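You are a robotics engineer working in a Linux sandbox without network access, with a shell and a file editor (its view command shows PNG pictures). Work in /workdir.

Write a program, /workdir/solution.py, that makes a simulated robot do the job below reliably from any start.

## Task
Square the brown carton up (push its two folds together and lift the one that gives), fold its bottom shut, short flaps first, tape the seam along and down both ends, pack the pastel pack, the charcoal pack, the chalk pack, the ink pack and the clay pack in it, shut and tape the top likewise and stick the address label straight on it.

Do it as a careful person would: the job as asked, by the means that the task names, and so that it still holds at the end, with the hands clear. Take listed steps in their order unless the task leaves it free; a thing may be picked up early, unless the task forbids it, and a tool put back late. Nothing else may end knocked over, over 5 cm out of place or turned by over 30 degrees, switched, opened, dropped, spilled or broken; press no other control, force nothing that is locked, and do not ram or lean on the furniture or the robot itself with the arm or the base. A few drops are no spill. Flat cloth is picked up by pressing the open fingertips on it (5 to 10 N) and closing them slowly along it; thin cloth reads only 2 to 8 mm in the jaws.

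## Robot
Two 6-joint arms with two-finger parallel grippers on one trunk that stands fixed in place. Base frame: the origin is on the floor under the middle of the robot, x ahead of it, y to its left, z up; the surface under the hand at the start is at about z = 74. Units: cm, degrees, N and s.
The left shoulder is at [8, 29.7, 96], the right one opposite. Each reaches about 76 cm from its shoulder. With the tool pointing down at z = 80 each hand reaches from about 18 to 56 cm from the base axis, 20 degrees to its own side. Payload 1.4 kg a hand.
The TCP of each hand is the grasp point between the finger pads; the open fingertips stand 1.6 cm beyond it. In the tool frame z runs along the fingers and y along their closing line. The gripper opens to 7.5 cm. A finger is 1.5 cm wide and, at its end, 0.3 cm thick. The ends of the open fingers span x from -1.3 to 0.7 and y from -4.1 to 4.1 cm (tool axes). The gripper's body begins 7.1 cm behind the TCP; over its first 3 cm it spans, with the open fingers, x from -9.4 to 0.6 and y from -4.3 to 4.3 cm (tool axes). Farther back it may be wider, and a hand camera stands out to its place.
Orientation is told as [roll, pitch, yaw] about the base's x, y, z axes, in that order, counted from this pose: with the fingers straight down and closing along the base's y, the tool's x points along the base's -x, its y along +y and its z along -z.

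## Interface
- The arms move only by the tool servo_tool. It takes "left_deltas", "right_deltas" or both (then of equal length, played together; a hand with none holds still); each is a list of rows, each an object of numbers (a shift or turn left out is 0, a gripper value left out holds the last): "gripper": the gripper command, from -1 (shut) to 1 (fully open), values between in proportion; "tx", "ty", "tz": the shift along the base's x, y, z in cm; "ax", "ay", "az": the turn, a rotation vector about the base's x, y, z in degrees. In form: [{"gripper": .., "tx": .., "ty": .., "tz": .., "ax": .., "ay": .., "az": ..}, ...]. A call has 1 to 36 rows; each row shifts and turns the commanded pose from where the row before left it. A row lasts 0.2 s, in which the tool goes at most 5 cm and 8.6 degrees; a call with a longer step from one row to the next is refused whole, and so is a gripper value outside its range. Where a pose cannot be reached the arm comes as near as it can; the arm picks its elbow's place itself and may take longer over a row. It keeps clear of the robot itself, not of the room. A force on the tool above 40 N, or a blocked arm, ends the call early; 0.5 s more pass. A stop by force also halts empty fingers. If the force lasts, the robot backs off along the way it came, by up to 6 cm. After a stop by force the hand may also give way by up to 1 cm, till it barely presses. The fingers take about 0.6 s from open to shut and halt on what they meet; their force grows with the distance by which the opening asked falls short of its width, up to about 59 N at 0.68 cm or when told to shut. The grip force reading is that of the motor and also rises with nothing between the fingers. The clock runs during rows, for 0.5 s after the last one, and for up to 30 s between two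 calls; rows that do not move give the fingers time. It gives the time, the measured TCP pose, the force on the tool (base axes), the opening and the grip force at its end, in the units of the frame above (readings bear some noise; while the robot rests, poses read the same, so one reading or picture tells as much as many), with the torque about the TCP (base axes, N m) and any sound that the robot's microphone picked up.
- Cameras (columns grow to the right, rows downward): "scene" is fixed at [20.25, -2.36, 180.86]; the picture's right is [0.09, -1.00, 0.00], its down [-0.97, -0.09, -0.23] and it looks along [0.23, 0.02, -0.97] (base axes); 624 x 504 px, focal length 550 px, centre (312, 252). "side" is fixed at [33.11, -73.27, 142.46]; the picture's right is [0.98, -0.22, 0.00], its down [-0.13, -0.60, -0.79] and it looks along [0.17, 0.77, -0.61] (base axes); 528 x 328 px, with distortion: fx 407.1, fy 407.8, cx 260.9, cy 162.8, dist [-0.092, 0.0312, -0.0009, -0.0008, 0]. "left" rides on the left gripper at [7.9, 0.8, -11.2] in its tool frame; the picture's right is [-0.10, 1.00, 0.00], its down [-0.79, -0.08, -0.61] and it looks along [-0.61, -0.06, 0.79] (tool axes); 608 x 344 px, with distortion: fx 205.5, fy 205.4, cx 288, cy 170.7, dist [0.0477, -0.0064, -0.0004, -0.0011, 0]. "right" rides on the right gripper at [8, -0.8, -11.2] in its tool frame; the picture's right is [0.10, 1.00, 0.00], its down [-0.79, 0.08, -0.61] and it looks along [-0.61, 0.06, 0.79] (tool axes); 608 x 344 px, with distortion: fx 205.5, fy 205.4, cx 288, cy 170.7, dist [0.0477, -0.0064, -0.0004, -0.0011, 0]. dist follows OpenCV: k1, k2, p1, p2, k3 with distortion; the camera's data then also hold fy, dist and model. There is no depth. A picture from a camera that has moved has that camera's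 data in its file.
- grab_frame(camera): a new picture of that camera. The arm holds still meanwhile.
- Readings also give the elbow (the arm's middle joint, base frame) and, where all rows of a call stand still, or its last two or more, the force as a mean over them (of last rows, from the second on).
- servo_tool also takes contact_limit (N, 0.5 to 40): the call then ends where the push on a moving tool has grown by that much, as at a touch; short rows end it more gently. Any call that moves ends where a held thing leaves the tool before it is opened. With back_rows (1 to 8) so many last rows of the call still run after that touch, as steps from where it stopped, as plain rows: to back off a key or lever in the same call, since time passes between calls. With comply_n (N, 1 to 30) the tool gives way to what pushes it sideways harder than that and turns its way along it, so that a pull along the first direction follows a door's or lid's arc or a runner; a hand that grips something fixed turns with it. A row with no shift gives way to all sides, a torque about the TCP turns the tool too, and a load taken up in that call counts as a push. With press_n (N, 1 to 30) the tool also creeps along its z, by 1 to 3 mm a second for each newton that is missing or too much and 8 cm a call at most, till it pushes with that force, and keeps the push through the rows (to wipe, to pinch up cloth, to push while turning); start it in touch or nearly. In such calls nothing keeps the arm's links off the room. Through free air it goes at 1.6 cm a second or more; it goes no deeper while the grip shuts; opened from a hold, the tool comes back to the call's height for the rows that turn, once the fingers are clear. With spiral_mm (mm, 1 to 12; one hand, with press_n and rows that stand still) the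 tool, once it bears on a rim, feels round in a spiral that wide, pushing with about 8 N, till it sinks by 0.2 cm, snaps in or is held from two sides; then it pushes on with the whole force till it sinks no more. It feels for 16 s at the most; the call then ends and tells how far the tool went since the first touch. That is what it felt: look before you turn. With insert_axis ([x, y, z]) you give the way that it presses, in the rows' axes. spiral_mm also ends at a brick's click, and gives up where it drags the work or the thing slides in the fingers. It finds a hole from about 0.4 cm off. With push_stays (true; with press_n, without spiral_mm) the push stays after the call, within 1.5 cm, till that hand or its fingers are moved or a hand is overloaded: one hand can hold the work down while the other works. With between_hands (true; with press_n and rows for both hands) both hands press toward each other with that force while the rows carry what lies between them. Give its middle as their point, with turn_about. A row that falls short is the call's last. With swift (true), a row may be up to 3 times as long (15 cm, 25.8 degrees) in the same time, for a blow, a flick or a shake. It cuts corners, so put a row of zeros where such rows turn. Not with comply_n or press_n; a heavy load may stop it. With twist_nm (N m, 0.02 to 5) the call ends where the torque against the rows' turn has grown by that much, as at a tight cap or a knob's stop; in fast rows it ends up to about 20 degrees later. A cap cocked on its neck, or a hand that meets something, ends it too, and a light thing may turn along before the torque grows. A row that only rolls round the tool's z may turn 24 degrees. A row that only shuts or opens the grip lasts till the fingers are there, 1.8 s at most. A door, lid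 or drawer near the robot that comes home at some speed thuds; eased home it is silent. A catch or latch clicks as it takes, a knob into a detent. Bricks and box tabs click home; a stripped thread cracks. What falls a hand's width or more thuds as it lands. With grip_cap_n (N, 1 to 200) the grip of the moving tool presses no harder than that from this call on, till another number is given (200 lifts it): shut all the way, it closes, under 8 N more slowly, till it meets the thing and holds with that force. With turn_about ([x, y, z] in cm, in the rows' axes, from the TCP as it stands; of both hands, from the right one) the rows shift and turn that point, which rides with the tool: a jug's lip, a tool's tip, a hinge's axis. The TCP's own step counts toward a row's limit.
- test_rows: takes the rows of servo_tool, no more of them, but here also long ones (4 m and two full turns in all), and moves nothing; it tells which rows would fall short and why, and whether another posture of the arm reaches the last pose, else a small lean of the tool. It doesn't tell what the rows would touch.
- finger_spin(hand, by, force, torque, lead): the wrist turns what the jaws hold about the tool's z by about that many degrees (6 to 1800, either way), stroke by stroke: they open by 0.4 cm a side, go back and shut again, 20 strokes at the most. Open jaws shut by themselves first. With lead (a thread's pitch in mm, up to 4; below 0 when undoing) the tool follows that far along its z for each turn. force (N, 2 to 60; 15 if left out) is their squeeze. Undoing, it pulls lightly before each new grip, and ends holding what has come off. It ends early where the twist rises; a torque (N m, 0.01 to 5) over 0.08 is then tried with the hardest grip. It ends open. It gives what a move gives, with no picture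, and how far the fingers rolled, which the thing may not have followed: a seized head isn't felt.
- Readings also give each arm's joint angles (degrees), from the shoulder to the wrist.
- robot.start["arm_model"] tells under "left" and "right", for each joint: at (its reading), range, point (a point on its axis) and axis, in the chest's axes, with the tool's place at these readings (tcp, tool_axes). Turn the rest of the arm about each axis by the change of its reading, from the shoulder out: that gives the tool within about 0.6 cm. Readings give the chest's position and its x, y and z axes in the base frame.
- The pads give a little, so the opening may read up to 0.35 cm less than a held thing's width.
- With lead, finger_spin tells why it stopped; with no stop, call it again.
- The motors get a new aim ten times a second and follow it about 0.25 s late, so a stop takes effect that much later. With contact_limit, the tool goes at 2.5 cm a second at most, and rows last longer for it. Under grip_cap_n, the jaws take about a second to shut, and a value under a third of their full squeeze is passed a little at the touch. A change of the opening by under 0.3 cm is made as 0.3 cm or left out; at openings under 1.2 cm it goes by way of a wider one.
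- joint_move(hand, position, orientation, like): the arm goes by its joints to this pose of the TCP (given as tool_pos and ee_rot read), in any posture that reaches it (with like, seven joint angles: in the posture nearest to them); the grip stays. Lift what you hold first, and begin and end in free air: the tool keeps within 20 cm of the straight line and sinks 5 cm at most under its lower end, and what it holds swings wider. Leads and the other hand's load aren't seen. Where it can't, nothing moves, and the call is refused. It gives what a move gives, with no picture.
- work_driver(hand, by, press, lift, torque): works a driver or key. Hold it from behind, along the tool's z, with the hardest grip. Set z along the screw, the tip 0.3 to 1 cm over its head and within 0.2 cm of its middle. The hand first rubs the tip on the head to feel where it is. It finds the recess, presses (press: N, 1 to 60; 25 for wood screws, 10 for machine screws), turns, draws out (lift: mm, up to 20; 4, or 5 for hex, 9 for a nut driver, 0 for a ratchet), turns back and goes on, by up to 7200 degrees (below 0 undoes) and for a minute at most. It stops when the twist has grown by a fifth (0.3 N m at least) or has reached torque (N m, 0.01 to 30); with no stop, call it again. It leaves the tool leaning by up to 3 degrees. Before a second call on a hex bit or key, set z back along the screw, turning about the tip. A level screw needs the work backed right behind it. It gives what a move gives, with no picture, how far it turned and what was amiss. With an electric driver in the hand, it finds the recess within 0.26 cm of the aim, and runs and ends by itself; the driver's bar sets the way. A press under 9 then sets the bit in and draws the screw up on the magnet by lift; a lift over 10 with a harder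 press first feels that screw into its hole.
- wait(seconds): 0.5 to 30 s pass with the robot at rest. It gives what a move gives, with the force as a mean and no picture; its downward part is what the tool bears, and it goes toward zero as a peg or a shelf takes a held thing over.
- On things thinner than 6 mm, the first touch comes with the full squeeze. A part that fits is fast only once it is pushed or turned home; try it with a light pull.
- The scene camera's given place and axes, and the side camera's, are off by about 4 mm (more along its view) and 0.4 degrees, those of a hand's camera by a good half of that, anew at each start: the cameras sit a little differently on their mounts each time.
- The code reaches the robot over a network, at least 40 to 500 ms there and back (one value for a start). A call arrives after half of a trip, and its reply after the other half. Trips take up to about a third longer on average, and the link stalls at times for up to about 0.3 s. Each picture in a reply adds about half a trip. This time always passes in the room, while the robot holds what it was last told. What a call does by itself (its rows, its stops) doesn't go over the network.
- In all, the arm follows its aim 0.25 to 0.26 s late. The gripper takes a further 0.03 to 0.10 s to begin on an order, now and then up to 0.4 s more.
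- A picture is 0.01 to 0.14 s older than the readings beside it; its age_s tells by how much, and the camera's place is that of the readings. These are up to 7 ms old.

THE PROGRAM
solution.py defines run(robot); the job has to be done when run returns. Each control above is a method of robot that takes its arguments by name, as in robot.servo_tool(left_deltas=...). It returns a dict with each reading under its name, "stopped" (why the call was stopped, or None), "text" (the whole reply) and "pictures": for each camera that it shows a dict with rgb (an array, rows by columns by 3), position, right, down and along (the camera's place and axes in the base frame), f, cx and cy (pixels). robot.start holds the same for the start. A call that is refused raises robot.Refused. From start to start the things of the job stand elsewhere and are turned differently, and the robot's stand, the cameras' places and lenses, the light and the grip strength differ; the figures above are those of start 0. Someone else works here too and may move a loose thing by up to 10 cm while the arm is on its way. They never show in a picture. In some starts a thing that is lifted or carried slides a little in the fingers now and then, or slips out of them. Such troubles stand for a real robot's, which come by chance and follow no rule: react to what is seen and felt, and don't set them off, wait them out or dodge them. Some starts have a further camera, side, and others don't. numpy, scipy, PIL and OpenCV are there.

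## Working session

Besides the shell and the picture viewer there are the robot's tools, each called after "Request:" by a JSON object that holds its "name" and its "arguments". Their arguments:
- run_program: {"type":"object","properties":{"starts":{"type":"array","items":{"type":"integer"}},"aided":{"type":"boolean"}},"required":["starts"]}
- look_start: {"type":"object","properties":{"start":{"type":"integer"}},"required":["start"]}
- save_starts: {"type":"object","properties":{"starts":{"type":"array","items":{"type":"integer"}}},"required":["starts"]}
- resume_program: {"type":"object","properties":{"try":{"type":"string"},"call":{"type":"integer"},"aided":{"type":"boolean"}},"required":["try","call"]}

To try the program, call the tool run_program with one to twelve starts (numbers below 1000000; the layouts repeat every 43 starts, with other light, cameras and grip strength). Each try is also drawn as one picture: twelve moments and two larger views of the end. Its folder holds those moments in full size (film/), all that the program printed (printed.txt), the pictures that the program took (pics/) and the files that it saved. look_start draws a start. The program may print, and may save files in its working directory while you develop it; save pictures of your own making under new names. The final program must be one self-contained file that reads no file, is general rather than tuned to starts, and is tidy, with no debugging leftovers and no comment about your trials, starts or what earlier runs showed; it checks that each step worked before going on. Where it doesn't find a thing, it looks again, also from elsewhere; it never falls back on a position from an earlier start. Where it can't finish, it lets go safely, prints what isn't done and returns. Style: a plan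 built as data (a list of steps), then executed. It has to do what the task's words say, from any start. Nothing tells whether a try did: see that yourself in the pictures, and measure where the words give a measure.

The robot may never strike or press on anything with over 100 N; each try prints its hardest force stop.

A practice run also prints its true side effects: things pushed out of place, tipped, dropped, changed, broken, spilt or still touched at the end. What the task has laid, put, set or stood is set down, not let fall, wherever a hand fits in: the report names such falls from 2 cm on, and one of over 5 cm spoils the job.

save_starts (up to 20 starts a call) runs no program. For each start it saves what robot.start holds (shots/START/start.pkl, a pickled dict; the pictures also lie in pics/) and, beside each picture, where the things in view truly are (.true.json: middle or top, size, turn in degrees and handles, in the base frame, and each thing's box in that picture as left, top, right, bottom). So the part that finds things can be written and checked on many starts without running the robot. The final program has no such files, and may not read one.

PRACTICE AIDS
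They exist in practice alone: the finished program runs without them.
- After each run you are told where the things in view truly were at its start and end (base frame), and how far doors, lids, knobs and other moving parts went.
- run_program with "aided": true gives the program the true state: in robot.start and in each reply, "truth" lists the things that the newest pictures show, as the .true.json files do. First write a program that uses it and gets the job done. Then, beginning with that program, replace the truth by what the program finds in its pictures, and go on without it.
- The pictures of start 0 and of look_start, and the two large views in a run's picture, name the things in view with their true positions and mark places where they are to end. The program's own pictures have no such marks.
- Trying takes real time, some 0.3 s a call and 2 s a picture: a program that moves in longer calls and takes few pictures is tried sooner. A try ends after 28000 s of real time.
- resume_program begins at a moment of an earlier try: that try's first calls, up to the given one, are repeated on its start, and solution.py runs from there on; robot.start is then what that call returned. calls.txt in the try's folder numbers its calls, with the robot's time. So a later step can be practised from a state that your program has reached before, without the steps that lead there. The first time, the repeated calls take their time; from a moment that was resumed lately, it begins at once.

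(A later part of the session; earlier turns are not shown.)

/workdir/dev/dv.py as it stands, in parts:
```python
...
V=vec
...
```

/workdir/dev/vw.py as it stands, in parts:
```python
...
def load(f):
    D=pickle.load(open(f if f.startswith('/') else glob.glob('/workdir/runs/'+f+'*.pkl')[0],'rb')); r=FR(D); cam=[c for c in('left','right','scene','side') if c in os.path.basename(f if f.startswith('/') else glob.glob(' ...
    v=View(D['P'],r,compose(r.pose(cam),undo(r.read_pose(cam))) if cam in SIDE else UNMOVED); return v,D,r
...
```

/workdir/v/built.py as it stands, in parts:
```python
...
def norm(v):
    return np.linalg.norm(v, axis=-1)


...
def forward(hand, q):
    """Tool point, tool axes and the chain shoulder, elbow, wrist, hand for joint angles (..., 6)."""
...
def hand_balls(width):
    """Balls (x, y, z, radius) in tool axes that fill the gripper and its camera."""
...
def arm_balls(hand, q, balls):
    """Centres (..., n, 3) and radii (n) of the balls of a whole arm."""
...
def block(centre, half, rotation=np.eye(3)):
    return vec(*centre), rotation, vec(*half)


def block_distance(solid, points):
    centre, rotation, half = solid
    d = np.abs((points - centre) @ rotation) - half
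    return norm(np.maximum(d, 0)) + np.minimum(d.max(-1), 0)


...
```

```bash
cd /workdir; cat parts/p9*; cat dev/dv.py; cat dev/ed.py dev/build.py dev/lg.sh; cat solution.py
```

```text
# ---------------------------------------------------------------- the label

LABEL_YAW, LABEL_ASIDE = 80, -2.8


def label_pose(edge, yaw, depth, pitch, skew):
    """The pose that holds a label so deep from the middle of its near edge, with the hand skewed in the label's plane."""
    ahead = turn(Z, yaw) @ X
    rotation = frame(cos(pitch) * ahead - sin(pitch) * Z, -Z) @ turn(Z, 90) @ turn(Y, skew)
    return placing(0.8 * Z, edge + (depth - 0.8) * ahead, rotation)


def take_label(job):
    """Draws the label off its feeder by the end that stands over. Tells the hand's skew."""
    place = job.find("label")
    edge, ahead = on(place, (-LABEL[0] / 2, 0, 0), LABEL_Z), turn(Z, place[2]) @ X
    lid = on(job.places["carton"], (-LABEL[0] / 2, 0, 2), UPRIGHT)

    def mark(skew):
        poses = [label_pose(edge, place[2], depth, 28, skew) for depth in (-2, 1.7)]
        joints, gap = job.room("right", poses, 4.5, ("feeder",))
        return min(joints, margin("right", label_pose(lid, LABEL_YAW, 1.7, 30, skew)), 12) + 3 * min(gap, 2) - 0.1 * abs(skew)

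    skew = max(range(-35, 36, 5), key=mark)
    before, at = (label_pose(edge, place[2], depth, 28, skew) for depth in (-2, 1.7))
    job.travel("right", before, width=4.5, hold=1)
    job.settle("right", before[0])
    job.shift("right", at[0] - before[0], speed=1, hold=1)
    job.settle("right", at[0])
    job.grip("right", 0, grip_cap_n=200)
    job.line("right", shifted(at, 9 * (Z - ahead)), speed=1, hold=1)
    job.hold("right", "label", np.array([(x, 0, z, 1.5) for x in (-2.5, 2.5) for z in (3, 7, 10)]))
    dbg(job, "label taken", skew, mark(skew), job.width("right"), "label")
    return skew


def stick_label(job):
    skew = take_label(job)
    place, top = job.find("carton"), UPRIGHT + LID
    along, across = axes(place)
    centre = at_height(place, top) + LABEL_ASIDE * across

    def held(s, up):
        return label_pose(centre + s * along + (up + 0.3) * Z, place[2], 1.7, 30, skew)

    def finger(s, up, b=0):
        return placing(TIP, centre + s * along + b * across + up * Z, leaning(-60, 40))

    def press(s, b=0):
        job.line("left", finger(s, 1.5, b), speed=1.5)
        job.line("left", finger(s, 0, b), pushing("left", finger(s, 0, b), TIP, -8 * Z), speed=1, hold=3)

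    job.travel("right", held(-3.5, 10), hold=1)
    job.settle("right", held(-3.5, 10)[0])
    job.line("right", held(-3.5, 6.5), held(-5.2, 3.5), held(-5.7, 1.2), speed=1, hold=1)
    job.settle("right", held(-5.7, 1.2)[0], 0.3, 1)
    job.hold("right", None)
    dbg(job, "label down", "label")
    job.travel("left", finger(4, 4), width=0, hold=1)
    press(4)
    job.line("right", held(-5.7, 1.8), width=1.6, hold=3)
    job.line("right", held(-8.5, 2.2), speed=0.6)
    job.line("right", held(-12.5, 3), held(-16, 6), speed=1.5)
    job.line("left", finger(4, 2))
    for s, b in ((1.3, 0), (-1.3, 0), (-4, 0)):
        press(s, b)
        job.line("left", finger(s, 2, b))
    job.line("left", finger(-4, 8))
    job.park(*SIDE)
    dbg(job, "label stuck", find_label(job.view(), top, place), "label")


# ---------------------------------------------------------------- the plan

PLAN = [
    ("look round", survey),
    *[(f"learn where the {hand} hand is", calibrate, hand) for hand in SIDE],
    ("clear the work place", clear_work_place),
    ("lay the gun ready", turn_gun),
    ("square the carton up", square),
    ("stand it bottom up", stand_up),
    *[(f"fold the bottom's {name} short flap", fold, name) for name in ("right", "left")],
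    ("fold the bottom's far long flap", fold, "far"),
    ("fold the bottom's near long flap", fold_last),
    ("turn the bottom to the gun", steer, TAPING_YAW),
    ("tape the bottom", tape),
    ("turn the carton back", steer, 90),
    ("check the bottom's tape", check_tape),
    ("turn it over", turn_over),
    *[(f"pack the {name} pack", pack, name) for name in PACKS],
    *[(f"fold the top's {name} short flap", fold, name) for name in ("right", "left")],
    ("fold the top's far long flap", fold, "far"),
    ("fold the top's near long flap", fold_last),
    ("turn the top to the gun", steer, TAPING_YAW),
    ("tape the top", tape),
    ("turn the top to the label", steer, LABEL_YAW),
    ("check the top's tape", check_tape),
    ("stick the label on", stick_label),
    ("put the gun back", return_gun),
]


def let_go(job):
    """Eases every push, puts down what the hands carry, and draws them back."""
    job.follow({hand: [job.pose(hand)] for hand in SIDE}, speed=1.5, may_stop=True)
    job.anchors.clear()
    for hand in SIDE:
        if job.width(hand) < 1 and job.held[hand] != "label":
            job.hold(hand, None)
        if job.width(hand) > 0.1 and not job.held[hand]:
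            job.grip(hand, min(job.width(hand) + 2, OPEN))
        if norm(job.aim[hand][0] - PARKED[hand][0]) > 3:
            job.line(hand, backed(job.aim[hand], 3), shifted(backed(job.aim[hand], 4), 5 * Z), speed=2, may_stop=True)
    if job.held["right"] == "gun":
        put_gun(job, job.places["gun rest"])
    if job.held["left"]:
        put_pack_back(job)
    job.park(*SIDE)


def attempt(job, words, step, *arguments):
    """Runs a step. Where it goes wrong, it tells the trouble."""
    try:
        step(job, *arguments)
    except Exception as trouble:
        dbg(job, "trouble")
        print(f"Could not {words}: {trouble}")
        return trouble
    return None


def execute(job, number=0):
    """Goes through the plan, with three tries for each step. Tells what is not done."""
    tries, undone = [0] * len(PLAN), []
    while number < len(PLAN):
        dbg(job, "step", number)
        trouble = attempt(job, *PLAN[number])
        if trouble is None:
            dbg(job, "done", number)
            number += 1
            continue
        for _ in range(2):
            if attempt(job, "let go", let_go) is None:
                break
        tries[number] += 1
        back = getattr(trouble, "back", 0)
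        if tries[number] < 3:
            number -= back
        else:
            last = number + 1 if back or number == len(PLAN) - 1 else len(PLAN) - ("gun rest" in job.places)
            undone += [words for words, *_ in PLAN[number:last]]
            number = last
    return undone


def run(robot):
    undone = execute(Job(robot))
    print("Not done: " + "; ".join(undone) if undone else "The carton is packed, taped and labelled.")
"""dev layer: loads the parts into one namespace, adds logging, truth and checkpoints"""
import glob, pickle, os, sys, time
for _f in sorted(glob.glob('/workdir/parts/p*.py')): exec(compile(open(_f).read(),_f,'exec'),globals())
np.set_printoptions(precision=2,suppress=True,linewidth=220)
V=vec
class DRig(Job):
    def __init__(s,robot,n=0):
        Job.__init__(s,robot); s.n=n; s.truth={}; s.k=0; s.heed(robot.start); s.log=[]; s.tag=''
    def __getstate__(s): return {k:v for k,v in s.__dict__.items() if k!='robot'}
    def heed(s,r):
        for t in r.get('truth') or []: s.truth[t['name']]=t
        if r.get('pictures'):
            s.last={t['name']:t for t in r.get('truth') or []}; s.aided=bool(s.truth)
            if 'scene' in r['pictures'] and s.last:
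                c,yaw,_,_=true_carton(s,s.last)
                if c is not None and yaw==yaw: s.true_box=V(*c[:2],yaw)
    def call(s,control,**kw):
        s.n+=1; r=Rig.call(s,control,**kw); s.heed(r)
        for l in r.get('text','').split('\n'):
            if any(w in l.lower() for w in ('sound','heard','micro')): print('   SOUND [%d]'%s.n,l[:200])
        if control=='servo_tool' and 'out of reach' in r['text']: print('   !! [%d]'%s.n,[l[:200] for l in r['text'].split('\n') if 'out of reach' in l])
        elif r.get('stopped') and 'contact_limit' not in kw:
            print('   !! [%d]'%s.n,r['stopped'][:110])
            for h in SIDE: s.show(h)
        return r
    def route(s,h,goal,width,ignore):
        w=Rig.route(s,h,goal,width,ignore); q=np.array([np.interp(np.linspace(0,3,31),range(4),j) for j in w.T]).T; c=s.clearance(h,q,width,ignore)
        if c[3:-3].min()<2: print('   route',h,'[%d] clearance'%s.n,c[::3].round(1))
        return w
    def show(s,h,tag=''):
        p,R=s.pose(h); q,m=inverse(h,*s.aim[h])
        print(f"[{s.n}] {tag} {h[0]} t{s.reading['clock']} p{p.round(1)} e{(p-s.aim[h][0]).round(1)} r{turn_between(s.aim[h][1],R).round(0)} m{m:.0f} F{s.force(h)} w{s.width(h)}")
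    def pic(s,cam,name=''):
        r=s.call('grab_frame',camera=cam); P=r['pictures'][cam]; s.k+=1; name=f'p{s.k:03d}_{name}_{cam}'
        cv2.imwrite(name+'.png',P['rgb'][:,:,::-1])
        pickle.dump(dict(P=P,r={k:v for k,v in s.reading.items() if k not in('pictures','arm_model')},truth=r.get('truth'),aim=dict(s.aim),errors=s.errors,places=dict(s.places),n=s.n),open(name+'.pkl','wb'))
        return P
    def picture(s,camera): return s.pic(camera,s.tag)
    def save(s,name,extra=None):
        pickle.dump((s,extra),open(f'ck_{name}.pkl','wb')); print('CHECKPOINT',name,'call',s.n,'t',s.reading['clock'])
    def box(s,tag='',cam='scene'):
        r=s.call('grab_frame',camera=cam); T={t['name']:t for t in r['truth']}
        W={k:V(*T[n]['centre']) for k,n in (('f','brown carton'),('b','brown carton back wall'),('l','brown carton left wall'),('r','brown carton right wall')) if n in T}
        ax=[T[n]['axis'] for n in T if n.endswith('wall')]
        fl=' '.join('%s%s%d'%(k[13],k.split()[3][0],round(t['now'])) for k,t in sorted(T.items()) if k.endswith('flap') and abs(t['now'])>1.5)
        c=(W['f']+W['b'])/2 if 'f' in W and 'b' in W else (W['l']+W['r'])/2 if 'l' in W and 'r' in W else None
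        yaw=T['brown carton']['yaw']%180 if 'brown carton' in T else None
        if tag is not None: print(tag,'c',None if c is None else c.round(1),'yaw',yaw,'axis',ax[:1],'shear',s.truth['brown carton left wall']['now'],fl,'F',s.force('left').round(),s.force('right').round())
        return c,yaw
    def world(s):
        for k,t in s.truth.items():
            if k.endswith('pack') or k in('red tape gun','label feeder'):
                s.solids[k.split()[-2] if 'gun' not in k else 'gun']=block(t['centre'],V(*t['size'])/2,turn(Z,t['yaw']))
def old(robot,path):
    sys.path.insert(0,'/workdir/dev'); o=pickle.load(open('/workdir/runs/'+path,'rb'))
    s=DRig.__new__(DRig); s.robot=type('R',(),{'start':o.r}); Rig.__init__(s,s.robot); s.robot=robot; s.aim=dict(o.cmd); s.n=o.n; s.truth=o.truth; s.k=0; return s
def resume(robot,path):
    s,extra=pickle.load(open('/workdir/runs/'+path,'rb')); s.robot=robot; s.k=0; s.__dict__.setdefault('sounds',''); return s,extra
import contextlib, traceback
@contextlib.contextmanager
def logged():
    with open('log.txt','w',buffering=1) as f, contextlib.redirect_stdout(f):
        try: yield
        except Exception: traceback.print_exc(file=f)
def true_place(g,k):
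    t=g.truth.get({'label':'address label','gun':'red tape gun','flat':'brown carton'}.get(k,k+' pack'))
    if t is None: return None
    if k=='gun': return V(*t['handles'][0][:2],t['yaw'])
    if k=='flat': return V(*(V(*t['centre'])+7.5*V(cos(t['yaw']),sin(t['yaw']),0))[:2],t['yaw']+180)
    return V(*t['centre'][:2],t['yaw']+90)
def err(g,k,p=None):
    t=true_place(g,k); p=g.places.get(k) if p is None else p
    return None if t is None or p is None else V(*(p-t)[:2],wrap(p[2]-t[2],180)).round(1)
def true_carton(g,T):
    W={k:V(*T[n]['centre']) for k,n in (('f','brown carton'),('b','brown carton back wall'),('l','brown carton left wall'),('r','brown carton right wall')) if n in T}
    c=(W['f']+W['b'])/2 if 'f' in W and 'b' in W else (W['l']+W['r'])/2 if 'l' in W and 'r' in W else None
    sh=g.truth.get('brown carton left wall',{}).get('now',90); yaw=T['brown carton']['yaw']%180 if 'brown carton' in T else np.nan
    fl=' '.join('%s%s%d'%(k[13],k.split()[3][0],round(t['now'])) for k,t in sorted(T.items()) if k.endswith('flap') and abs(t['now'])>2.5)
    return c,yaw,sh,fl
class Stop(BaseException): pass
def go(g,first=0,until=99,patience=99):
    g.until,g.patience,g.troubles=until,patience,0
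    try: print("UNDONE",execute(g,first))
    except Stop: pass
def fmt(a): return '%.1f'%a if isinstance(a,(float,np.floating)) else str(a.round(1)) if isinstance(a,np.ndarray) else str([fmt(x) for x in a]).replace("'",'') if isinstance(a,(list,tuple)) else str(a)
def dbg(g,*a):
    if not isinstance(g,DRig): return
    if a[0]=='step': g.tag='s%02d'%a[1]; print('=====',a[1],PLAN[a[1]][0]); return
    if a[0]=='done':
        g.save('%02d'%a[1])
        if a[1]>=getattr(g,'until',99): raise Stop()
        return
    if a[0]=='trouble':
        t=traceback.extract_tb(sys.exc_info()[2]); print('TROUBLE [%d]'%g.n,type(sys.exc_info()[1]).__name__,' > '.join('%s:%d'%(f.name,f.lineno) for f in t[1:])); g.troubles=getattr(g,'troubles',0)+1
        if g.troubles>getattr(g,'patience',99): print(sys.exc_info()[1]); raise Stop()
        return
    key=a[-1] if isinstance(a[-1],str) and a[-1] in('truth','roller','pack','label','gun','slide') and len(a)>1 else None; s=' '.join(fmt(x) for x in (a[:-1] if key else a)); x=''
    try:
        if a[0] in('seek','seek near') and a[2] is not None:
            if a[1] in('carton','tube'):
                c,yaw,sh,fl=true_carton(g,g.last)
                if c is not None: x='err %s shear %d %s'%(fmt(V(*(a[2][:2]-c[:2]),wrap(a[2][2]-yaw,180))),sh,fl)
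            elif a[1] in('label','gun','flat',*PACKS): x='err %s'%err(g,a[1],a[2])
        if key and g.aided:
            g.call('grab_frame',camera='right' if key in('roller','gun') else 'scene'); T=g.last
            if key=='truth': c,yaw,sh,fl=true_carton(g,T); x='| c %s yaw %.0f shear %.0f %s'%(fmt(c),yaw,sh,fl)
            if key=='roller' and 'red tape gun' in T:
                p=g.true_box; t,B=axes(p); G=T['red tape gun']; H=V(*G['handles'][0])-V(*p[:2],g.crease+LID); d=V(*G['centre'])-V(*G['handles'][0])
                z=complex(d@t,d[2]); z=z/abs(z)*np.sqrt(max(9.51**2-(d@B)**2,1))*np.exp(1j*np.radians(18.9))*23.76/9.51
                x='| true '+fmt(V(H@t+z.real,H[2]+z.imag,H@B+2.5*d@B,np.degrees(np.angle(-z))-8.47))
            if key=='gun':
                G=T['red tape gun']; P=compose(g.pose('right'),undo(g.grasp)); H=(V(*G['handles'][0])-P[0])@P[1]; C=(V(*G['centre'])-P[0])@P[1]; x='| handle %s centre-handle %s'%(fmt(H),fmt(C-H))
            if key=='slide':
                g.call('grab_frame',camera='left'); t=g.truth[a[1]+' pack']; x='| %s yaw %d tilt %d'%(fmt(V(*t['centre'])),t['yaw']+90,t['tilt'])
            if key in('pack','label'):
                if key=='pack': g.call('grab_frame',camera='left')
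                t=g.truth[a[1]+' pack' if key=='pack' else 'address label']; p=g.true_box; A,B=axes(p); d=V(*t['centre'])-V(*p[:2],0)
                x='| s %.1f b %.1f z %s yaw %d tilt %d'%(d@A,d@B,t['foot_top_z'],wrap(t['yaw']+90-p[2],180),t['tilt'])
        if key=='roller': x+=' F '+fmt(g.force('right'))
    except Exception as e: x='?'+repr(e)
    print('[%d t%d]'%(g.n,g.reading['clock']),s,x)
del run
def run_plan(g,first=0,last=99):
    """dev executor: no retries, a checkpoint after each step"""
    for i,(words,step,*args) in list(enumerate(PLAN))[first:last+1]:
        g.tag='s%02d'%i; print('=====',i,words); step(g,*args); g.save('%02d'%i)
def auto(robot,run,ck):
    return resume(robot,'%s_%s/ck_%02d.pkl'%(run,os.path.basename(os.getcwd()).split('_')[1],ck))[0]
def sub(f,a,b,c=1):
    import glob
    p=glob.glob('/workdir/parts/%s*.py'%f[:2])[0]; s=open(p).read(); assert s.count(a)>=1,(f,a); open(p,'w').write(s.replace(a,b) if c==0 else s.replace(a,b,c))
import glob,re,sys,ast
src=''.join(open(f).read() for f in sorted(glob.glob('/workdir/parts/p*.py')))
src=''.join(l for l in src.splitlines(True) if not l.lstrip().startswith('dbg('))
assert 'dbg' not in src; ast.parse(src)
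out=sys.argv[1] if len(sys.argv)>1 else '/workdir/solution.py'
open(out,'w').write(src); print(out,len(src.splitlines()),'lines')
#!/bin/bash
# lg.sh run [from-step] [to-step]
for d in /workdir/runs/$1*; do echo "--- $(basename $d)"; sed -n "/===== ${2:-[0-9]*} /,/===== ${3:-99} /p" $d/log.txt | grep -v -E "^ +(File|\^|~|try|g=|raise|g\.tag|route|return|job\.|self\.)|CHECK|Traceback" | sed -E 's/ (bb|fb|lb|rb)90//g; s/ shear (8[6-9]|9[0-4])//; s/ +/ /g; s/\[ /[/g' | cut -c1-${W:-150}; done
import sys; sys.path.insert(0,'/workdir/dev'); from dv import *
import re
def rows_of(start,path):
    out=[];last=start
    for p in path:
        out.append(dict(zip(("tx","ty","tz","ax","ay","az"),np.r_[p[0]-last[0],turn_between(last[1],p[1])].round(4).tolist()))); last=p
    return out
def run(robot):
  with logged():
    g=DRig(robot); g.solids.pop('things'); g.travel('right',(V(25,-50,99),turn(Z,-60)@DOWN)); g.travel('left',(V(32,22,96),turn(Z,0)@DOWN),width=0,hold=2)
    rng=np.random.default_rng(1); q0=inverse('left',*g.asked['left'])[0]; data=[]
    while len(data)<500:
        q1=rng.uniform((-30,-60,60,-85,10,-115),(110,60,172,85,170,115)); p,R,_=forward('left',q1)
        if not(5<p[0]<32 and -8<p[1]<40 and 74<p[2]<104 and R[2,2]<-0.3): continue
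        Q=q0+np.linspace(0,1,31)[1:,None]*(q1-q0); P,RR,_=forward('left',Q)
        if inverse('left',P,RR)[1].min()<1 or abs(inverse('left',P,RR)[0]-Q).max()>1: continue
        try: r=robot.test_rows(left_deltas=rows_of(g.asked['left'],list(zip(P,RR))))
        except robot.Refused as e: print('refused',e); continue
        if len(data)<6: print(r['text'][:500])
        data.append((Q,r['text']))
    pickle.dump(data,open('body.pkl','wb'))
```

```bash
cd /workdir/dev; export OMP_NUM_THREADS=1; head -c 2500 ../runs/119_start22/log.txt; cat > body.py <<'E'
from dv import *
import re, collections
D=pickle.load(open('../runs/119_start22/body.pkl','rb'))
c=collections.Counter(re.sub(r'[-\d.]+','N',t)[:160] for _,t in D)
for k,v in c.most_common(12): print(v,k)
E
python3 body.py
```

```text
every row is in reach
every row is in reach
every row is in reach
left hand would fall short: row 24, 25, 26, 27, 28, 29, 30 (row 24: the arm would meet the robot's body; short by 0.7 cm and 2.0 degrees; no clear posture reaches the last pose from here)
left hand would fall short: row 22, 23, 24, 25, 26, 27, 28, 29, 30 (row 22: the arm would meet the robot's body; short by 0.4 cm and 2.0 degrees; no clear posture reaches the last pose from here)
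left hand would fall short: row 13, 14, 15, 16, 17, 18, 19, 20, 21, 22, 23, 24, 25, 26, 27 (row 13: the arm would meet the robot's body; short by 0.7 cm and 1.0 degrees; no clear posture reaches the last pose from here)
270 every row is in reach
22 left hand would fall short: row N, N, N, N, N, N, N, N, N (row N: the arm would meet the robot's body; short by N cm and N degrees; no clear posture reaches the
21 left hand would fall short: row N, N, N, N (row N: the arm would meet the robot's body; short by N cm and N degrees; no clear posture reaches the last pose from
21 left hand would fall short: row N, N, N (row N: the arm would meet the robot's body; short by N cm and N degrees; no clear posture reaches the last pose from he
19 left hand would fall short: row N, N, N, N, N, N, N, N (row N: the arm would meet the robot's body; short by N cm and N degrees; no clear posture reaches the la
19 left hand would fall short: row N, N, N, N, N, N, N, N, N, N, N (row N: the arm would meet the robot's body; short by N cm and N degrees; no clear posture reach
17 left hand would fall short: row N, N, N, N, N, N, N, N, N, N (row N: the arm would meet the robot's body; short by N cm and N degrees; no clear posture reaches 
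16 left hand would fall short: row N, N, N, N, N, N, N (row N: the arm would meet the robot's body; short by N cm and N degrees; no clear posture reaches the last 
16 left hand would fall short: row N, N, N, N, N, N, N, N, N, N, N, N (row N: the arm would meet the robot's body; short by N cm and N degrees; no clear posture re
15 left hand would fall short: row N, N, N, N, N, N (row N: the arm would meet the robot's body; short by N cm and N degrees; no clear posture reaches the last pos
12 left hand would fall short: row N, N, N, N, N (row N: the arm would meet the robot's body; short by N cm and N degrees; no clear posture reaches the last pose f
10 left hand would fall short: row N (row N: the arm would meet the robot's body; short by N cm and N degrees; no clear posture reaches the last pose from here; it
```

```bash
cd /workdir/dev; export OMP_NUM_THREADS=1; cat > body.py <<'E'
from dv import *
import re, collections
D=pickle.load(open('../runs/119_start22/body.pkl','rb'))
free=[];hit=[];first=[]
for Q,t in D:
    if 'every row' in t: free+=list(Q); continue
    m=re.search(r'row ([\d, ]+) \(row (\d+): ([^;]*);',t)
    if not m or 'body' not in m.group(3): print(t[:200]); continue
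    k=int(m.group(2))-1
    free+=list(Q[:k]); first.append(Q[k]); 
free,first=np.array(free),np.array(first); print(len(free),len(first))
pickle.dump((free,first),open('body_pts.pkl','wb'))
B=hand_balls(0)
mount=block((-5,0,86),(20,45,3)); mast=block((-4,0,130),(3,3,45))
def gaps(q,solid):
    c,r=arm_balls('left',q,B); return block_distance(solid,c)-r
for name,Q in (('first',first),('free',free)):
    g=gaps(Q,mount).min(-1); m=gaps(Q,mast).min(-1)
    print(name,'mount',np.percentile(g,(0,1,10,25,50,75,90,100)).round(1),'mast',np.percentile(m,(0,1,10,50)).round(1))
g=gaps(first,mount); 
bad=first[g.min(-1)>3]
print(len(bad))
for q in bad[:40]:
    p,R,(sh,el,wr,ro)=forward('left',q); cam=p+R@V(8.5,0,-12.2)
    print(q.round(),'tcp',p.round(),'wr',wr.round(),'cam',cam.round(), 'el',el.round())
E
python3 body.py; grep -n -B3 -A4 '!!' ../runs/118_start3/log.txt ../runs/118_start7/log.txt ../runs/118_start22/log.txt | cut -c1-260 | head -90
```

```text
13185 230
first mount [-4.8 -4.6 -2.6 -1.3 -0.2  1.   2.7 10.8] mast [-2.8 -1.5  9.2 16.7]
free mount [-3.8 -1.4  2.9  6.7 11.  14.5 15.5 15.7] mast [-1.6  5.4 15.3 22.6]
22
[-15. -41. 138.  55. 112.  18.] tcp [21. 39. 96.] wr [ 16.  33. 119.] cam [ 11.  29. 102.] el [ -9.  26. 116.]
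[ -9. -42. 135.  67.  45. -24.] tcp [ 20.  22. 100.] wr [ 15.  32. 120.] cam [  9.  31. 103.] el [ -9.  27. 116.]
[ 15. -32. 152.  31.  83.  19.] tcp [25. 21. 89.] wr [ 18.  27. 112.] cam [12. 24. 96.] el [ -6.  33. 118.]
[-11. -33. 152.  81.  39.  11.] tcp [10. 17. 97.] wr [ 18.  32. 111.] cam [  4.  25. 108.] el [ -6.  28. 118.]
[ 12. -37. 146.  47.  57.  13.] tcp [19. 17. 94.] wr [ 17.  28. 115.] cam [  9.  24. 101.] el [ -7.  33. 117.]
[ 12.  47. 125.  62.  97. -44.] tcp [17. 33. 79.] wr [36. 24. 91.] cam [24. 36. 92.] el [ 27.  26. 114.]
[  9.   3. 138.  53.  78.  -2.] tcp [19. 25. 85.] wr [ 29.  26. 107.] cam [14. 28. 99.] el [  9.  30. 122.]
[ 41. -39. 146.  72.  63. 102.] tcp [ 7. 14. 95.] wr [ 14.  23. 115.] cam [  7.  11. 109.] el [ -5.  40. 117.]
[ 11. -31. 142.  46.  93.   7.] tcp [25. 27. 92.] wr [ 19.  27. 115.] cam [ 12.  27. 100.] el [ -5.  32. 119.]
[ 73. -20. 139.  61. 131.  28.] tcp [19. 20. 93.] wr [ 11.  13. 114.] cam [ 6. 24. 99.] el [  4.  37. 121.]
[ 72. -48. 134.  75.  97.   5.] tcp [11. 21. 97.] wr [  8.  24. 121.] cam [  5.  32. 106.] el [  1.  47. 114.]
[  5.  52. 127.  52.  43.  13.] tcp [17. 16. 80.] wr [35. 27. 88.] cam [20. 23. 92.] el [ 29.  28. 112.]
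[ 66.  -3. 138.  58. 134.  28.] tcp [21. 22. 90.] wr [ 15.  10. 109.] cam [ 8. 23. 97.] el [  6.  29. 122.]
[ -0. -15. 135.  66.  59. -16.] tcp [19. 23. 93.] wr [ 25.  30. 114.] cam [ 12.  31. 103.] el [  1.  30. 122.]
[ 99.   3. 109.  58. 127. -12.] tcp [13.  1. 98.] wr [  2.   2. 119.] cam [  8.  12. 107.] el [  5.  27. 122.]
[ 14.  -6. 141.  63. 135.  47.] tcp [19. 36. 90.] wr [ 26.  25. 109.] cam [12. 25. 96.] el [  5.  30. 122.]
[ 11. -40. 146.  78.  54.  80.] tcp [11. 15. 97.] wr [ 16.  28. 115.] cam [ 11.  16. 112.] el [ -9.  33. 116.]
[ 26.  -4. 137.  56.  92.  -7.] tcp [19. 25. 87.] wr [ 26.  20. 110.] cam [ 13.  28. 100.] el [  6.  30. 122.]
[ 21. -22. 142.  48. 125.  -0.] tcp [25. 33. 92.] wr [ 21.  24. 113.] cam [ 12.  30. 100.] el [ -1.  33. 120.]
[ 64. -34. 147.  82. 116. -66.] tcp [18. 30. 95.] wr [ 11.  19. 114.] cam [ 20.  30. 109.] el [  1.  41. 118.]
[-22. -54. 142.  84. 103. -46.] tcp [ 8. 38. 95.] wr [ 11.  32. 118.] cam [ -0.  38. 107.] el [-12.  23. 112.]
[ 80. -59. 143.  85. 101. -67.] tcp [14. 26. 95.] wr [  7.  27. 118.] cam [ 18.  32. 108.] el [  2.  50. 110.]
../runs/118_start3/log.txt-29-===== 5 square the carton up
../runs/118_start3/log.txt-30-[55 t113] seek flat [ 33.5  -2.8 111.6] err [ 0.5 -0.6 -0.4]
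../runs/118_start3/log.txt-31-[58 t122] seek flat [ 33.5  -2.7 111.7] err [ 0.5 -0.5 -0.3]
../runs/118_start3/log.txt:32:   !! [60] ["left hand out of reach, approached as far as the arm can: row 4 (row 4: the arm would meet the robot's body; short by 0.3 cm and 0.0 degrees)"]
../runs/118_start3/log.txt-33-TROUBLE [60] Failed square:174 > reach_folds:41 > follow:203 > play:188
../runs/118_start3/log.txt-34-Could not square the carton up: the move was stopped: out of reach
../runs/118_start3/log.txt-35-===== 5 square the carton up
../runs/118_start3/log.txt-36-[66 t140] seek flat [ 33.4  -2.8 111.6] err [ 0.5 -0.6 -0.4]
../runs/118_start3/log.txt-37-[69 t150] seek flat [ 33.4  -2.8 111.6] err [ 0.4 -0.6 -0.4]
../runs/118_start3/log.txt:38:   !! [71] ["left hand out of reach, approached as far as the arm can: row 3 (row 3: the arm would meet the robot's body; short by 0.3 cm and 0.0 degrees)"]
../runs/118_start3/log.txt-39-TROUBLE [71] Failed square:174 > reach_folds:41 > follow:203 > play:188
../runs/118_start3/log.txt-40-Could not square the carton up: the move was stopped: out of reach
../runs/118_start3/log.txt-41-===== 5 square the carton up
../runs/118_start3/log.txt-42-[77 t168] seek flat [ 33.4  -2.8 111.2] err [ 0.5 -0.5 -0.8]
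../runs/118_start3/log.txt-43-[80 t178] seek flat [ 33.4  -2.8 111.5] err [ 0.5 -0.6 -0.5]
../runs/118_start3/log.txt:44:   !! [81] ["left hand out of reach, approached as far as the arm can: row 5 (row 5: the arm would meet the robot's body; short by 0.4 cm and 0.0 degrees)"]
../runs/118_start3/log.txt-45-TROUBLE [81] Failed square:174 > reach_folds:41 > follow:203 > play:188
../runs/118_start3/log.txt-46-the move was stopped: out of reach
--
../runs/118_start7/log.txt-1-===== 0 look round
../runs/118_start7/log.txt:2:   !! [1] ["left hand out of reach, approached as far as the arm can: row 7 (row 7: the arm would meet the robot's body; short by 0.4 cm and 1.0 degrees)"]
../runs/118_start7/log.txt-3-TROUBLE [1] Failed survey:214 > park:62 > travel:272 > play:188
../runs/118_start7/log.txt-4-Could not look round: the move was stopped: out of reach
../runs/118_start7/log.txt:5:   !! [4] ['left hand out of reach, approached as far as the arm can: row 3 (row 3: joint 4 at its end (1 is at the shoulder); short by 1.4 cm and 6.0 degrees)']
../runs/118_start7/log.txt-6-===== 0 look round
../runs/118_start7/log.txt-7-[9 t16] seek flat [38.6 -1.7 85.4] err [-0.   0.3 -0.6]
../runs/118_start7/log.txt-8-[9 t16] seek label [ 62.7 -21.2  -2.8] err [-0.3  0.4 -0.8]
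../runs/118_start7/log.txt-9-[9 t16] seek gun [ 32.9 -28.5   1.6] err None
--
../runs/118_start22/log.txt-400-===== 27 turn the top to the label
../runs/118_start22/log.txt-401-[837 t1192] seek carton [ 41.    0.1 153.8  92.9] err [0.3 0.5 0.8] shear 87 bt90 ft90 lt100 rt99
../runs/118_start22/log.txt-402-[840 t1208] seek carton [ 41.1   0.1 153.6  92. ] err [0.3 0.4 0.6] shear 87 bt90 ft90 lt100 rt99
../runs/118_start22/log.txt:403:   !! [841] ["left hand out of reach, approached as far as the arm can: row 1 (row 1: the arm would meet the robot's body; short by 0.4 cm and 0.0 degrees)"]
../runs/118_start22/log.txt-404-TROUBLE [841] Failed steer:266 > take:230 > settle:220 > shift:209 > line:206 > follow:203 > play:188
../runs/118_start22/log.txt-405-Could not turn the top to the label: the move was stopped: out of reach
../runs/118_start22/log.txt:406:   !! [843] ["left hand out of reach, approached as far as the arm can: row 1 (row 1: the arm would meet the robot's body; short by 1.6 cm and 0.0 degrees)"]
../runs/118_start22/log.txt-407-===== 27 turn the top to the label
../runs/118_start22/log.txt-408-[847 t1223] seek carton [ 41.    0.  153.5  92.5] err [0.3 0.4 0.5] shear 87 bt90 ft90 lt100 rt99
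../runs/118_start22/log.txt-409-   route left [847] clearance [8.2 6.4 4.8 3.5 3.3 3.6 3.9 4.8 5.5 2.  1.3]
../runs/118_start22/log.txt:410:   !! [848] ["left hand out of reach, approached as far as the arm can: row 17 (row 17: the arm would meet the robot's body; short by 1.9 cm and 2.0 degrees)"]
../runs/118_start22/log.txt-411-TROUBLE [848] Failed steer:266 > take:225 > travel:272 > play:188
../runs/118_start22/log.txt-412-Could not turn the top to the label: the move was stopped: out of reach
../runs/118_start22/log.txt-413-===== 27 turn the top to the label
../runs/118_start22/log.txt-414-[852 t1232] seek carton [ 41.    0.  153.7  92.8] err [0.3 0.4 0.7] shear 87 bt90 ft90 lt100 rt99
../runs/118_start22/log.txt-415-[856 t1249] seek carton [ 41.1   0.1 153.5  92.1] err [0.4 0.4 0.5] shear 87 bt90 ft90 lt100 rt99
../runs/118_start22/log.txt:416:   !! [857] ["left hand out of reach, approached as far as the arm can: row 2 (row 2: the arm would meet the robot's body; short by 1.8 cm and 0.0 degrees)"]
../runs/118_start22/log.txt-417-TROUBLE [857] Failed steer:266 > take:230 > settle:220 > shift:209 > line:206 > follow:203 > play:188
../runs/118_start22/log.txt-418-the move was stopped: out of reach
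```

```bash
cd /workdir/dev; export OMP_NUM_THREADS=1; cat > body2.py <<'E'
from dv import *
import re
D=pickle.load(open('../runs/119_start22/body.pkl','rb'))
free=[];first=[];last=[]
for Q,t in D:
    if 'every row' in t: free+=list(Q[15:]); continue
    m=re.search(r'row ([\d, ]+) \(row (\d+): ([^;]*); short by ([\d.]+) cm',t)
    k=int(m.group(2))-1
    free+=list(Q[max(k-4,0):k]); first.append(Q[k]); last.append(Q[k-1])
free,first,last=map(np.array,(free,first,last))
mid=(first+last)/2
B=hand_balls(0)
mount=block((-5,0,86),(20,45,3))
c,r=arm_balls('left',mid,B); g=block_distance(mount,c)-r
i=g.argmin(-1)
for k in np.unique(i):
    s=i==k; print(k,(B[k-8] if k>=8 else ''),s.sum())
    for a,b in zip(c[s,k][:14],g[s,k]): print('      ',a.round(1),b.round(1))
E
python3 body2.py | head -220
```

```text
4  3
       [17.2 18.3 91.5] -0.6
       [17.9 21.4 90. ] -0.9
       [19.7  7.1 89.9] 0.8
5  22
       [17.7 -2.7 88.5] -1.3
       [16.5  4.  92.1] -0.6
       [18.5  3.3 86.5] -0.5
       [16.5  5.4 89.3] -2.5
       [18.4 10.8 86.8] -0.6
       [19.1  6.5 86.8] 0.1
       [19.2 -1.2 86.2] 0.2
       [19.9 18.3 90.8] 1.2
       [14.3 -3.8 90.6] -2.4
       [18.7  2.9 87.2] -0.3
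       [19.  34.7 85.9] 0.0
       [18.7  6.3 88.2] -0.3
       [16.3  5.5 88.8] -2.7
       [17.3 14.4 91.3] -0.8
6  1
       [ 14.9 -16.2  90.9] -1.5
8 [-0.3 -0.2  1.   0.6] 40
       [17.5 12.8 83.4] 1.9
       [16.1 20.3 86.5] 0.5
       [14.3 24.6 91.2] 1.6
       [12.1 11.8 86.4] -3.2
       [17.1 20.5 83.7] 1.5
       [16.1 32.9 89.2] 0.5
       [17.4 26.7 85.1] 1.8
       [16.6 24.5 86.4] 1.0
       [17.1 22.2 85.7] 1.5
       [19.5 24.1 84.5] 3.9
       [ 7.7 13.5 93.8] 4.2
       [17.  29.8 84.7] 1.4
       [13.  28.  90.3] 0.7
       [17.3  9.2 82.4] 1.8
9 [-0.3  0.2  1.   0.6] 27
       [14.3 28.6 89.5] -0.1
       [21.7 39.6 95.6] 8.8
       [ 8.8 21.1 89.3] -0.3
       [13.7 22.7 92.7] 3.1
       [17.6 30.9 84.6] 2.0
       [20.8 21.3 99. ] 10.9
       [17.  24.1 85.4] 1.4
       [12.6  8.6 91.5] 1.9
       [20.2 16.7 93.3] 6.1
       [17.3 14.  84.9] 1.7
       [17.   4.2 83.1] 1.4
       [17.7 28.2 83.9] 2.1
       [ 9.4 19.9 87.3] -2.3
       [16.3 11.2 85.9] 0.7
10 [-0.6 -0.3 -0.8  1. ] 6
       [17.7 31.9 79.5] 3.4
       [18.8 19.2 93.4] 4.8
       [16.9 30.3 87.9] 0.9
       [16.4 14.8 88.7] 0.4
       [14.1 19.5 87.8] -1.9
       [16.1  6.  88. ] 0.1
11 [-0.6  0.3 -0.8  1. ] 6
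       [13.4 19.  88. ] -2.0
       [18.1 18.5 83.7] 2.1
       [18.1 16.9 79.6] 3.6
       [18.  20.3 82.8] 2.1
       [17.9 26.3 82.7] 1.9
       [18.2 19.4 82.9] 2.2
12 [-2.2 -0.3 -1.   0.7] 4
       [17.7 -4.7 81.3] 2.5
       [14.9  4.4 87.9] -0.8
       [13.4 29.7 89. ] -0.7
       [16.4 28.2 94.5] 4.9
14 [-0.8 -0.7 -3.2  1.3] 5
       [17.   6.1 87.8] 0.7
       [17.  17.1 89.7] 0.8
       [16.6 17.5 88.5] 0.3
       [16.7 18.  89.3] 0.4
       [17.4 22.1 91.6] 2.2
16 [-3.8 -0.5 -3.4  1.2] 5
       [13.8 36.7 89. ] -1.2
       [18.  -1.9 82.1] 1.9
       [14.6  6.3 88.7] -1.5
       [11.2 -3.6 88.1] -2.1
       [15.4 26.2 90.8] 0.6
17 [-3.8  0.5 -3.4  1.2] 1
       [13.7 -0.9 87.9] -2.3
18 [-1.  -0.9 -5.8  1.5] 2
       [15.7 -2.9 90.2] -0.1
       [16.1 12.9 89.6] -0.2
19 [-1.   0.9 -5.8  1.5] 2
       [17.5 14.8 88.9] 1.0
       [15.7 13.2 90.2] -0.1
22 [-6.6 -0.6 -6.   1.3] 2
       [15.5 -4.4 89.4] -0.7
       [14.6 38.7 92.2] 1.9
23 [-6.6  0.6 -6.   1.3] 3
       [16.4 33.7 88.6] 0.1
       [14.1 24.4 88.8] -1.5
       [12.4 11.3 88. ] -2.3
24 [-1.2 -3.  -8.8  1.8] 15
       [15.7 12.7 90.5] -0.1
       [16.8 15.3 86.4] 0.0
       [18.3 12.2 87.6] 1.5
       [15.5 15.4 94.2] 3.4
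       [15.6 13.4 89.7] -0.8
       [17.4 18.6 90. ] 0.8
       [15.9 14.4 89.4] -0.8
       [16.  17.8 88.7] -0.8
       [18.1 17.7 87. ] 1.3
       [16.2 14.5 90.8] 0.4
       [16.3  1.5 91. ] 0.6
       [17.  26.5 85.1] 0.2
       [17.2 11.8 86.9] 0.4
       [15.3 18.3 90.5] -0.2
27 [-4.4 -3.  -8.8  1.8] 5
       [15.6  0.1 88.9] -1.2
       [17.6 15.1 88.9] 0.8
       [18.4 23.9 82. ] 1.8
       [15.5  9.9 89.8] -0.8
       [17.6 23.4 83.5] 0.8
30 [-7.6 -3.  -8.8  1.8] 20
       [16.  -2.8 87.9] -0.8
       [ 4.6  4.3 91.3] 0.5
       [17.3 -0.9 87.5] 0.5
       [15.2 -8.9 88. ] -1.6
       [18.6  4.  85. ] 1.8
       [16.3 -1.7 86.8] -0.5
       [11.2 19.5 88.5] -2.3
       [15.5  8.4 88.8] -1.3
       [16.9 -3.4 85.8] 0.1
       [15.9 25.9 92.3] 1.6
       [17.4  4.2 87.7] 0.6
       [16.6 11.3 89.8] -0.0
       [16.6 16.1 89.5] -0.1
       [17.4 16.7 87.4] 0.6
32 [-7.6  3.  -8.8  1.8] 3
       [16.  28.1 96.5] 5.8
       [ 8.8  3.7 91. ] 0.2
       [14.5 22.1 89. ] -1.8
33 [ -4.4   0.  -12.5   3.3] 4
       [16.2 -1.4 91.9] -0.2
       [17.5 -1.2 91.4] 0.2
       [16.6  2.5 91.2] -0.5
       [17.7 -0.3 89.2] -0.6
35 [  4.5   0.  -12.    1. ] 2
       [14.6 10.6 89.3] -0.7
       [15.1 25.2 89.5] -0.5
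36 [  8.5   0.  -12.2   2. ] 52
       [16.   0.8 87. ] -1.0
       [17.4  4.4 86.2] 0.4
       [16.5 14.5 87.3] -0.5
       [10.8 19.6 88.3] -2.7
       [11.7 13.1 86.9] -4.1
       [12.  23.6 96.1] 5.1
       [16.1 31.3 86.9] -0.9
       [ 8.6  9.5 87.4] -3.6
       [17.1 12.9 87.2] 0.1
       [17.5 14.7 85.7] 0.5
       [16.7 26.5 86.6] -0.3
       [16.3 10.1 86.4] -0.7
       [10.9 -2.5 87.2] -3.8
       [16.7 26.1 86.3] -0.3
```

```bash
cd /workdir/dev; export OMP_NUM_THREADS=1; cat > body3.py <<'E'
from dv import *
import re
from scipy.optimize import least_squares
D=pickle.load(open('../runs/119_start22/body.pkl','rb'))
free=[];first=[]
for Q,t in D:
    if 'every row' in t: free+=list(Q[15:]); continue
    m=re.search(r'row ([\d, ]+) \(row (\d+): ([^;]*); short by ([\d.]+) cm',t)
    k=int(m.group(2))-1
    free+=list(Q[max(k-4,0):k]); first.append(Q[k])
free,first=map(np.array,(free,first))
B=hand_balls(0)
def prep(Q):
    c,r=arm_balls('left',Q,B); p,R,(sh,el,wr,ro)=forward('left',Q); return c,r,sh,el
def seg(c,a,b):
    d=(b-a)[:,None]; t=np.clip(((c-a[:,None])*d).sum(-1)/(d*d).sum(-1),0,1); return norm(c-a[:,None]-t[...,None]*d)
def parts(P,v):
    c,r,sh,el=P; x1,z0,z1,y1,bx,by,bz,bcx,ua,mr,mx,x2,z2,y2=v
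    g=[block_distance(block(((x1-25)/2,0,(z0+z1)/2),((x1+25)/2,y1,(z1-z0)/2)),c)-r,
       block_distance(block((bcx,30,(89+bz)/2),(bx,by,(bz-89)/2)),c)-r,
       np.concatenate([np.full((len(c),8),99),seg(c[:,8:],sh,el)-r[8:]-ua],1),
       np.hypot(c[...,0]-mx,c[...,1])-mr-r,
       block_distance(block(((x2-25)/2,0,(z2+z1)/2),((x2+25)/2,y2,(z1-z2)/2)),c)-r]
    return np.array([x.min(-1) for x in g])
v0=V(15,83,89,45,5,5,100,6,3.5,3,-4,14,78,40)
F,H=prep(free),prep(first)
keep=parts(F,v0).min(0)<6; F=tuple(x[keep] if x.ndim>1 else x for x in F); print(keep.sum())
def res(v): return np.r_[np.minimum(parts(F,v).min(0),0),2*np.maximum(parts(H,v).min(0),0),0.1*(v-v0)]
best=None;rng=np.random.default_rng(0)
for i in range(6):
    s=least_squares(res,v0+rng.normal(size=len(v0))*(i>0),loss='soft_l1',f_scale=0.7,diff_step=None,x_scale=1.0)
    print(round(s.cost,1),s.x.round(1)); best=s if best is None or s.cost<best.cost else best
v=best.x; gf,gh=parts(F,v),parts(H,v)
print('free',np.percentile(gf.min(0),(0,1,5,10,25)).round(1),'hit',np.percentile(gh.min(0),(25,50,75,90,97,100)).round(1),np.bincount(gh.argmin(0)))
for q,g in zip(first,gh.T):
    if g.min()>0.8:
        p,R,(sh,el,wr,ro)=forward('left',q); print(g.round(1),q.round(),'tcp',p.round(),'cam',(p+R@V(8.5,0,-12.2)).round(),'wr',wr.round())
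print()
Fq=free[keep]
for i in np.argsort(gf.min(0))[:14]:
    q=Fq[i]; p,R,(sh,el,wr,ro)=forward('left',q); print(gf[:,i].round(1),q.round(),'tcp',p.round(),'cam',(p+R@V(8.5,0,-12.2)).round(),'wr',wr.round())
E
python3 body3.py
```

```text
4970
36.1 [15.  83.  85.8 45.   4.8  4.5 99.   5.8  3.3  2.1 -4.4 16.2 79.1 40. ]
35.9 [15.  83.  85.8 45.   4.9  4.4 99.   5.9  3.3  2.1 -4.4 16.2 79.2 40. ]
36.1 [15.  83.  85.8 45.   4.8  4.5 99.   5.8  3.3  2.1 -4.4 16.2 79.2 40. ]
36.9 [16.2 79.2 85.8 45.   5.   4.  99.   6.   3.3  2.1 -4.4 20.  93.  40. ]
39.3 [15.  83.  85.8 45.   5.   2.2 99.7  6.   3.9  2.1 -4.4 16.2 79.2 40. ]
36.8 [15.  83.  85.8 45.   5.1  3.9 99.   6.1  3.2  2.1 -4.4 16.2 79.2 40. ]
free [-2.4 -0.5  0.5  1.1  2.6] hit [-1.1 -0.4  0.   0.3  0.7  1.6] [ 22  36  17   5 150]
[ 2.8  1.6  3.  21.6  2.8] [ 26.  -1. 141.  78.  55. -71.] tcp [ 9. 22. 90.] cam [16. 33. 96.] wr [ 26.  20. 107.]
[ 2.6  1.4  1.6 20.4  2.5] [-11. -38. 148.  65.  85. -42.] tcp [16. 33. 90.] cam [  7.  39. 101.] wr [ 17.  32. 114.]
[ 3.5  1.2  0.8 25.3  2.3] [  9.   3. 138.  53.  78.  -2.] tcp [19. 25. 85.] cam [14. 28. 99.] wr [ 29.  26. 107.]
[ 1.4  4.2 13.2 12.1  1.1] [ 45.  30. 122.  70.  34.  98.] tcp [11.  2. 90.] cam [22. -1. 99.] wr [ 29.   8. 100.]
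[ 2.   5.3 10.5 21.4  1.4] [ 49.  14. 137.  53. 109. -75.] tcp [23. 24. 84.] cam [29. 24. 98.] wr [ 23.  11. 103.]
[1.  4.9 6.  5.1 1. ] [ 88.  30. 116.  76. 129. -10.] tcp [18. 13. 90.] cam [ 11.  12. 103.] wr [  7.  -4. 102.]

[ 8.  -1.7 -2.4 14.1  8. ] [ 82. -50. 149.  54. 153.  36.] tcp [21. 21. 98.] cam [ 7. 25. 96.] wr [  7.  23. 115.]
[ 7.4 -1.8 -2.3 14.1  7.4] [ 84. -52. 151.  54. 156.  37.] tcp [21. 21. 98.] cam [ 7. 25. 95.] wr [  7.  24. 114.]
[ 8.7 -1.5 -2.2 14.3  8.7] [ 79. -47. 147.  55. 151.  36.] tcp [21. 21. 98.] cam [ 7. 25. 97.] wr [  7.  22. 116.]
[ 6.7 -2.  -2.1 14.1  6.7] [ 87. -54. 153.  53. 158.  38.] tcp [21. 21. 98.] cam [ 7. 26. 94.] wr [  6.  24. 114.]
[ 9.4 -1.2 -1.8 14.4  9.4] [ 77. -45. 146.  56. 149.  35.] tcp [21. 21. 98.] cam [ 7. 25. 97.] wr [  8.  22. 116.]
[-0.6  4.7 18.1 12.2 -1.7] [ 75.  35. 119.  12. 130. -10.] tcp [26.  0. 78.] cam [16.  9. 86.] wr [15. -2. 98.]
[ 5.6 -1.3  1.  24.7  4.5] [ 10. -32. 148.  51.  98. -22.] tcp [20. 31. 89.] cam [ 10.  35. 100.] wr [ 18.  28. 113.]
[ 5.2 -1.3  0.8 20.9  5. ] [ -1. -34. 162.  61.  35. 102.] tcp [15. 14. 94.] cam [ 19.  19. 108.] wr [ 16.  30. 108.]
[-0.1  4.8 18.5  8.6 -1.3] [ 81.  49.  89.  50. 151.  19.] tcp [25. -4. 83.] cam [12.  2. 88.] wr [ 12. -12.  99.]
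[10.1 -1.  -1.2 14.7 10.1] [ 75. -43. 144.  56. 147.  34.] tcp [22. 21. 98.] cam [ 7. 25. 98.] wr [  8.  21. 117.]
[-0.1  4.4  5.1 18.2 -1.2] [ 59.  23. 146.  32. 132. -27.] tcp [23. 26. 82.] cam [17. 26. 95.] wr [18. 11. 97.]
[ 5.  -1.2  1.  24.7  3.9] [  9. -34. 150.  51.  98. -24.] tcp [20. 32. 89.] cam [10. 35. 99.] wr [ 18.  28. 113.]
[ 9.2 -1.2  0.4 20.   9.1] [-10. -32. 151.  80.  41.  11.] tcp [11. 18. 97.] cam [  5.  25. 108.] wr [ 18.  32. 112.]
[-0.5  4.1  7.8 17.5 -1. ] [ 61.  25. 151.  -9. 151. -23.] tcp [29. 20. 81.] cam [17. 24. 88.] wr [16. 12. 96.]
```

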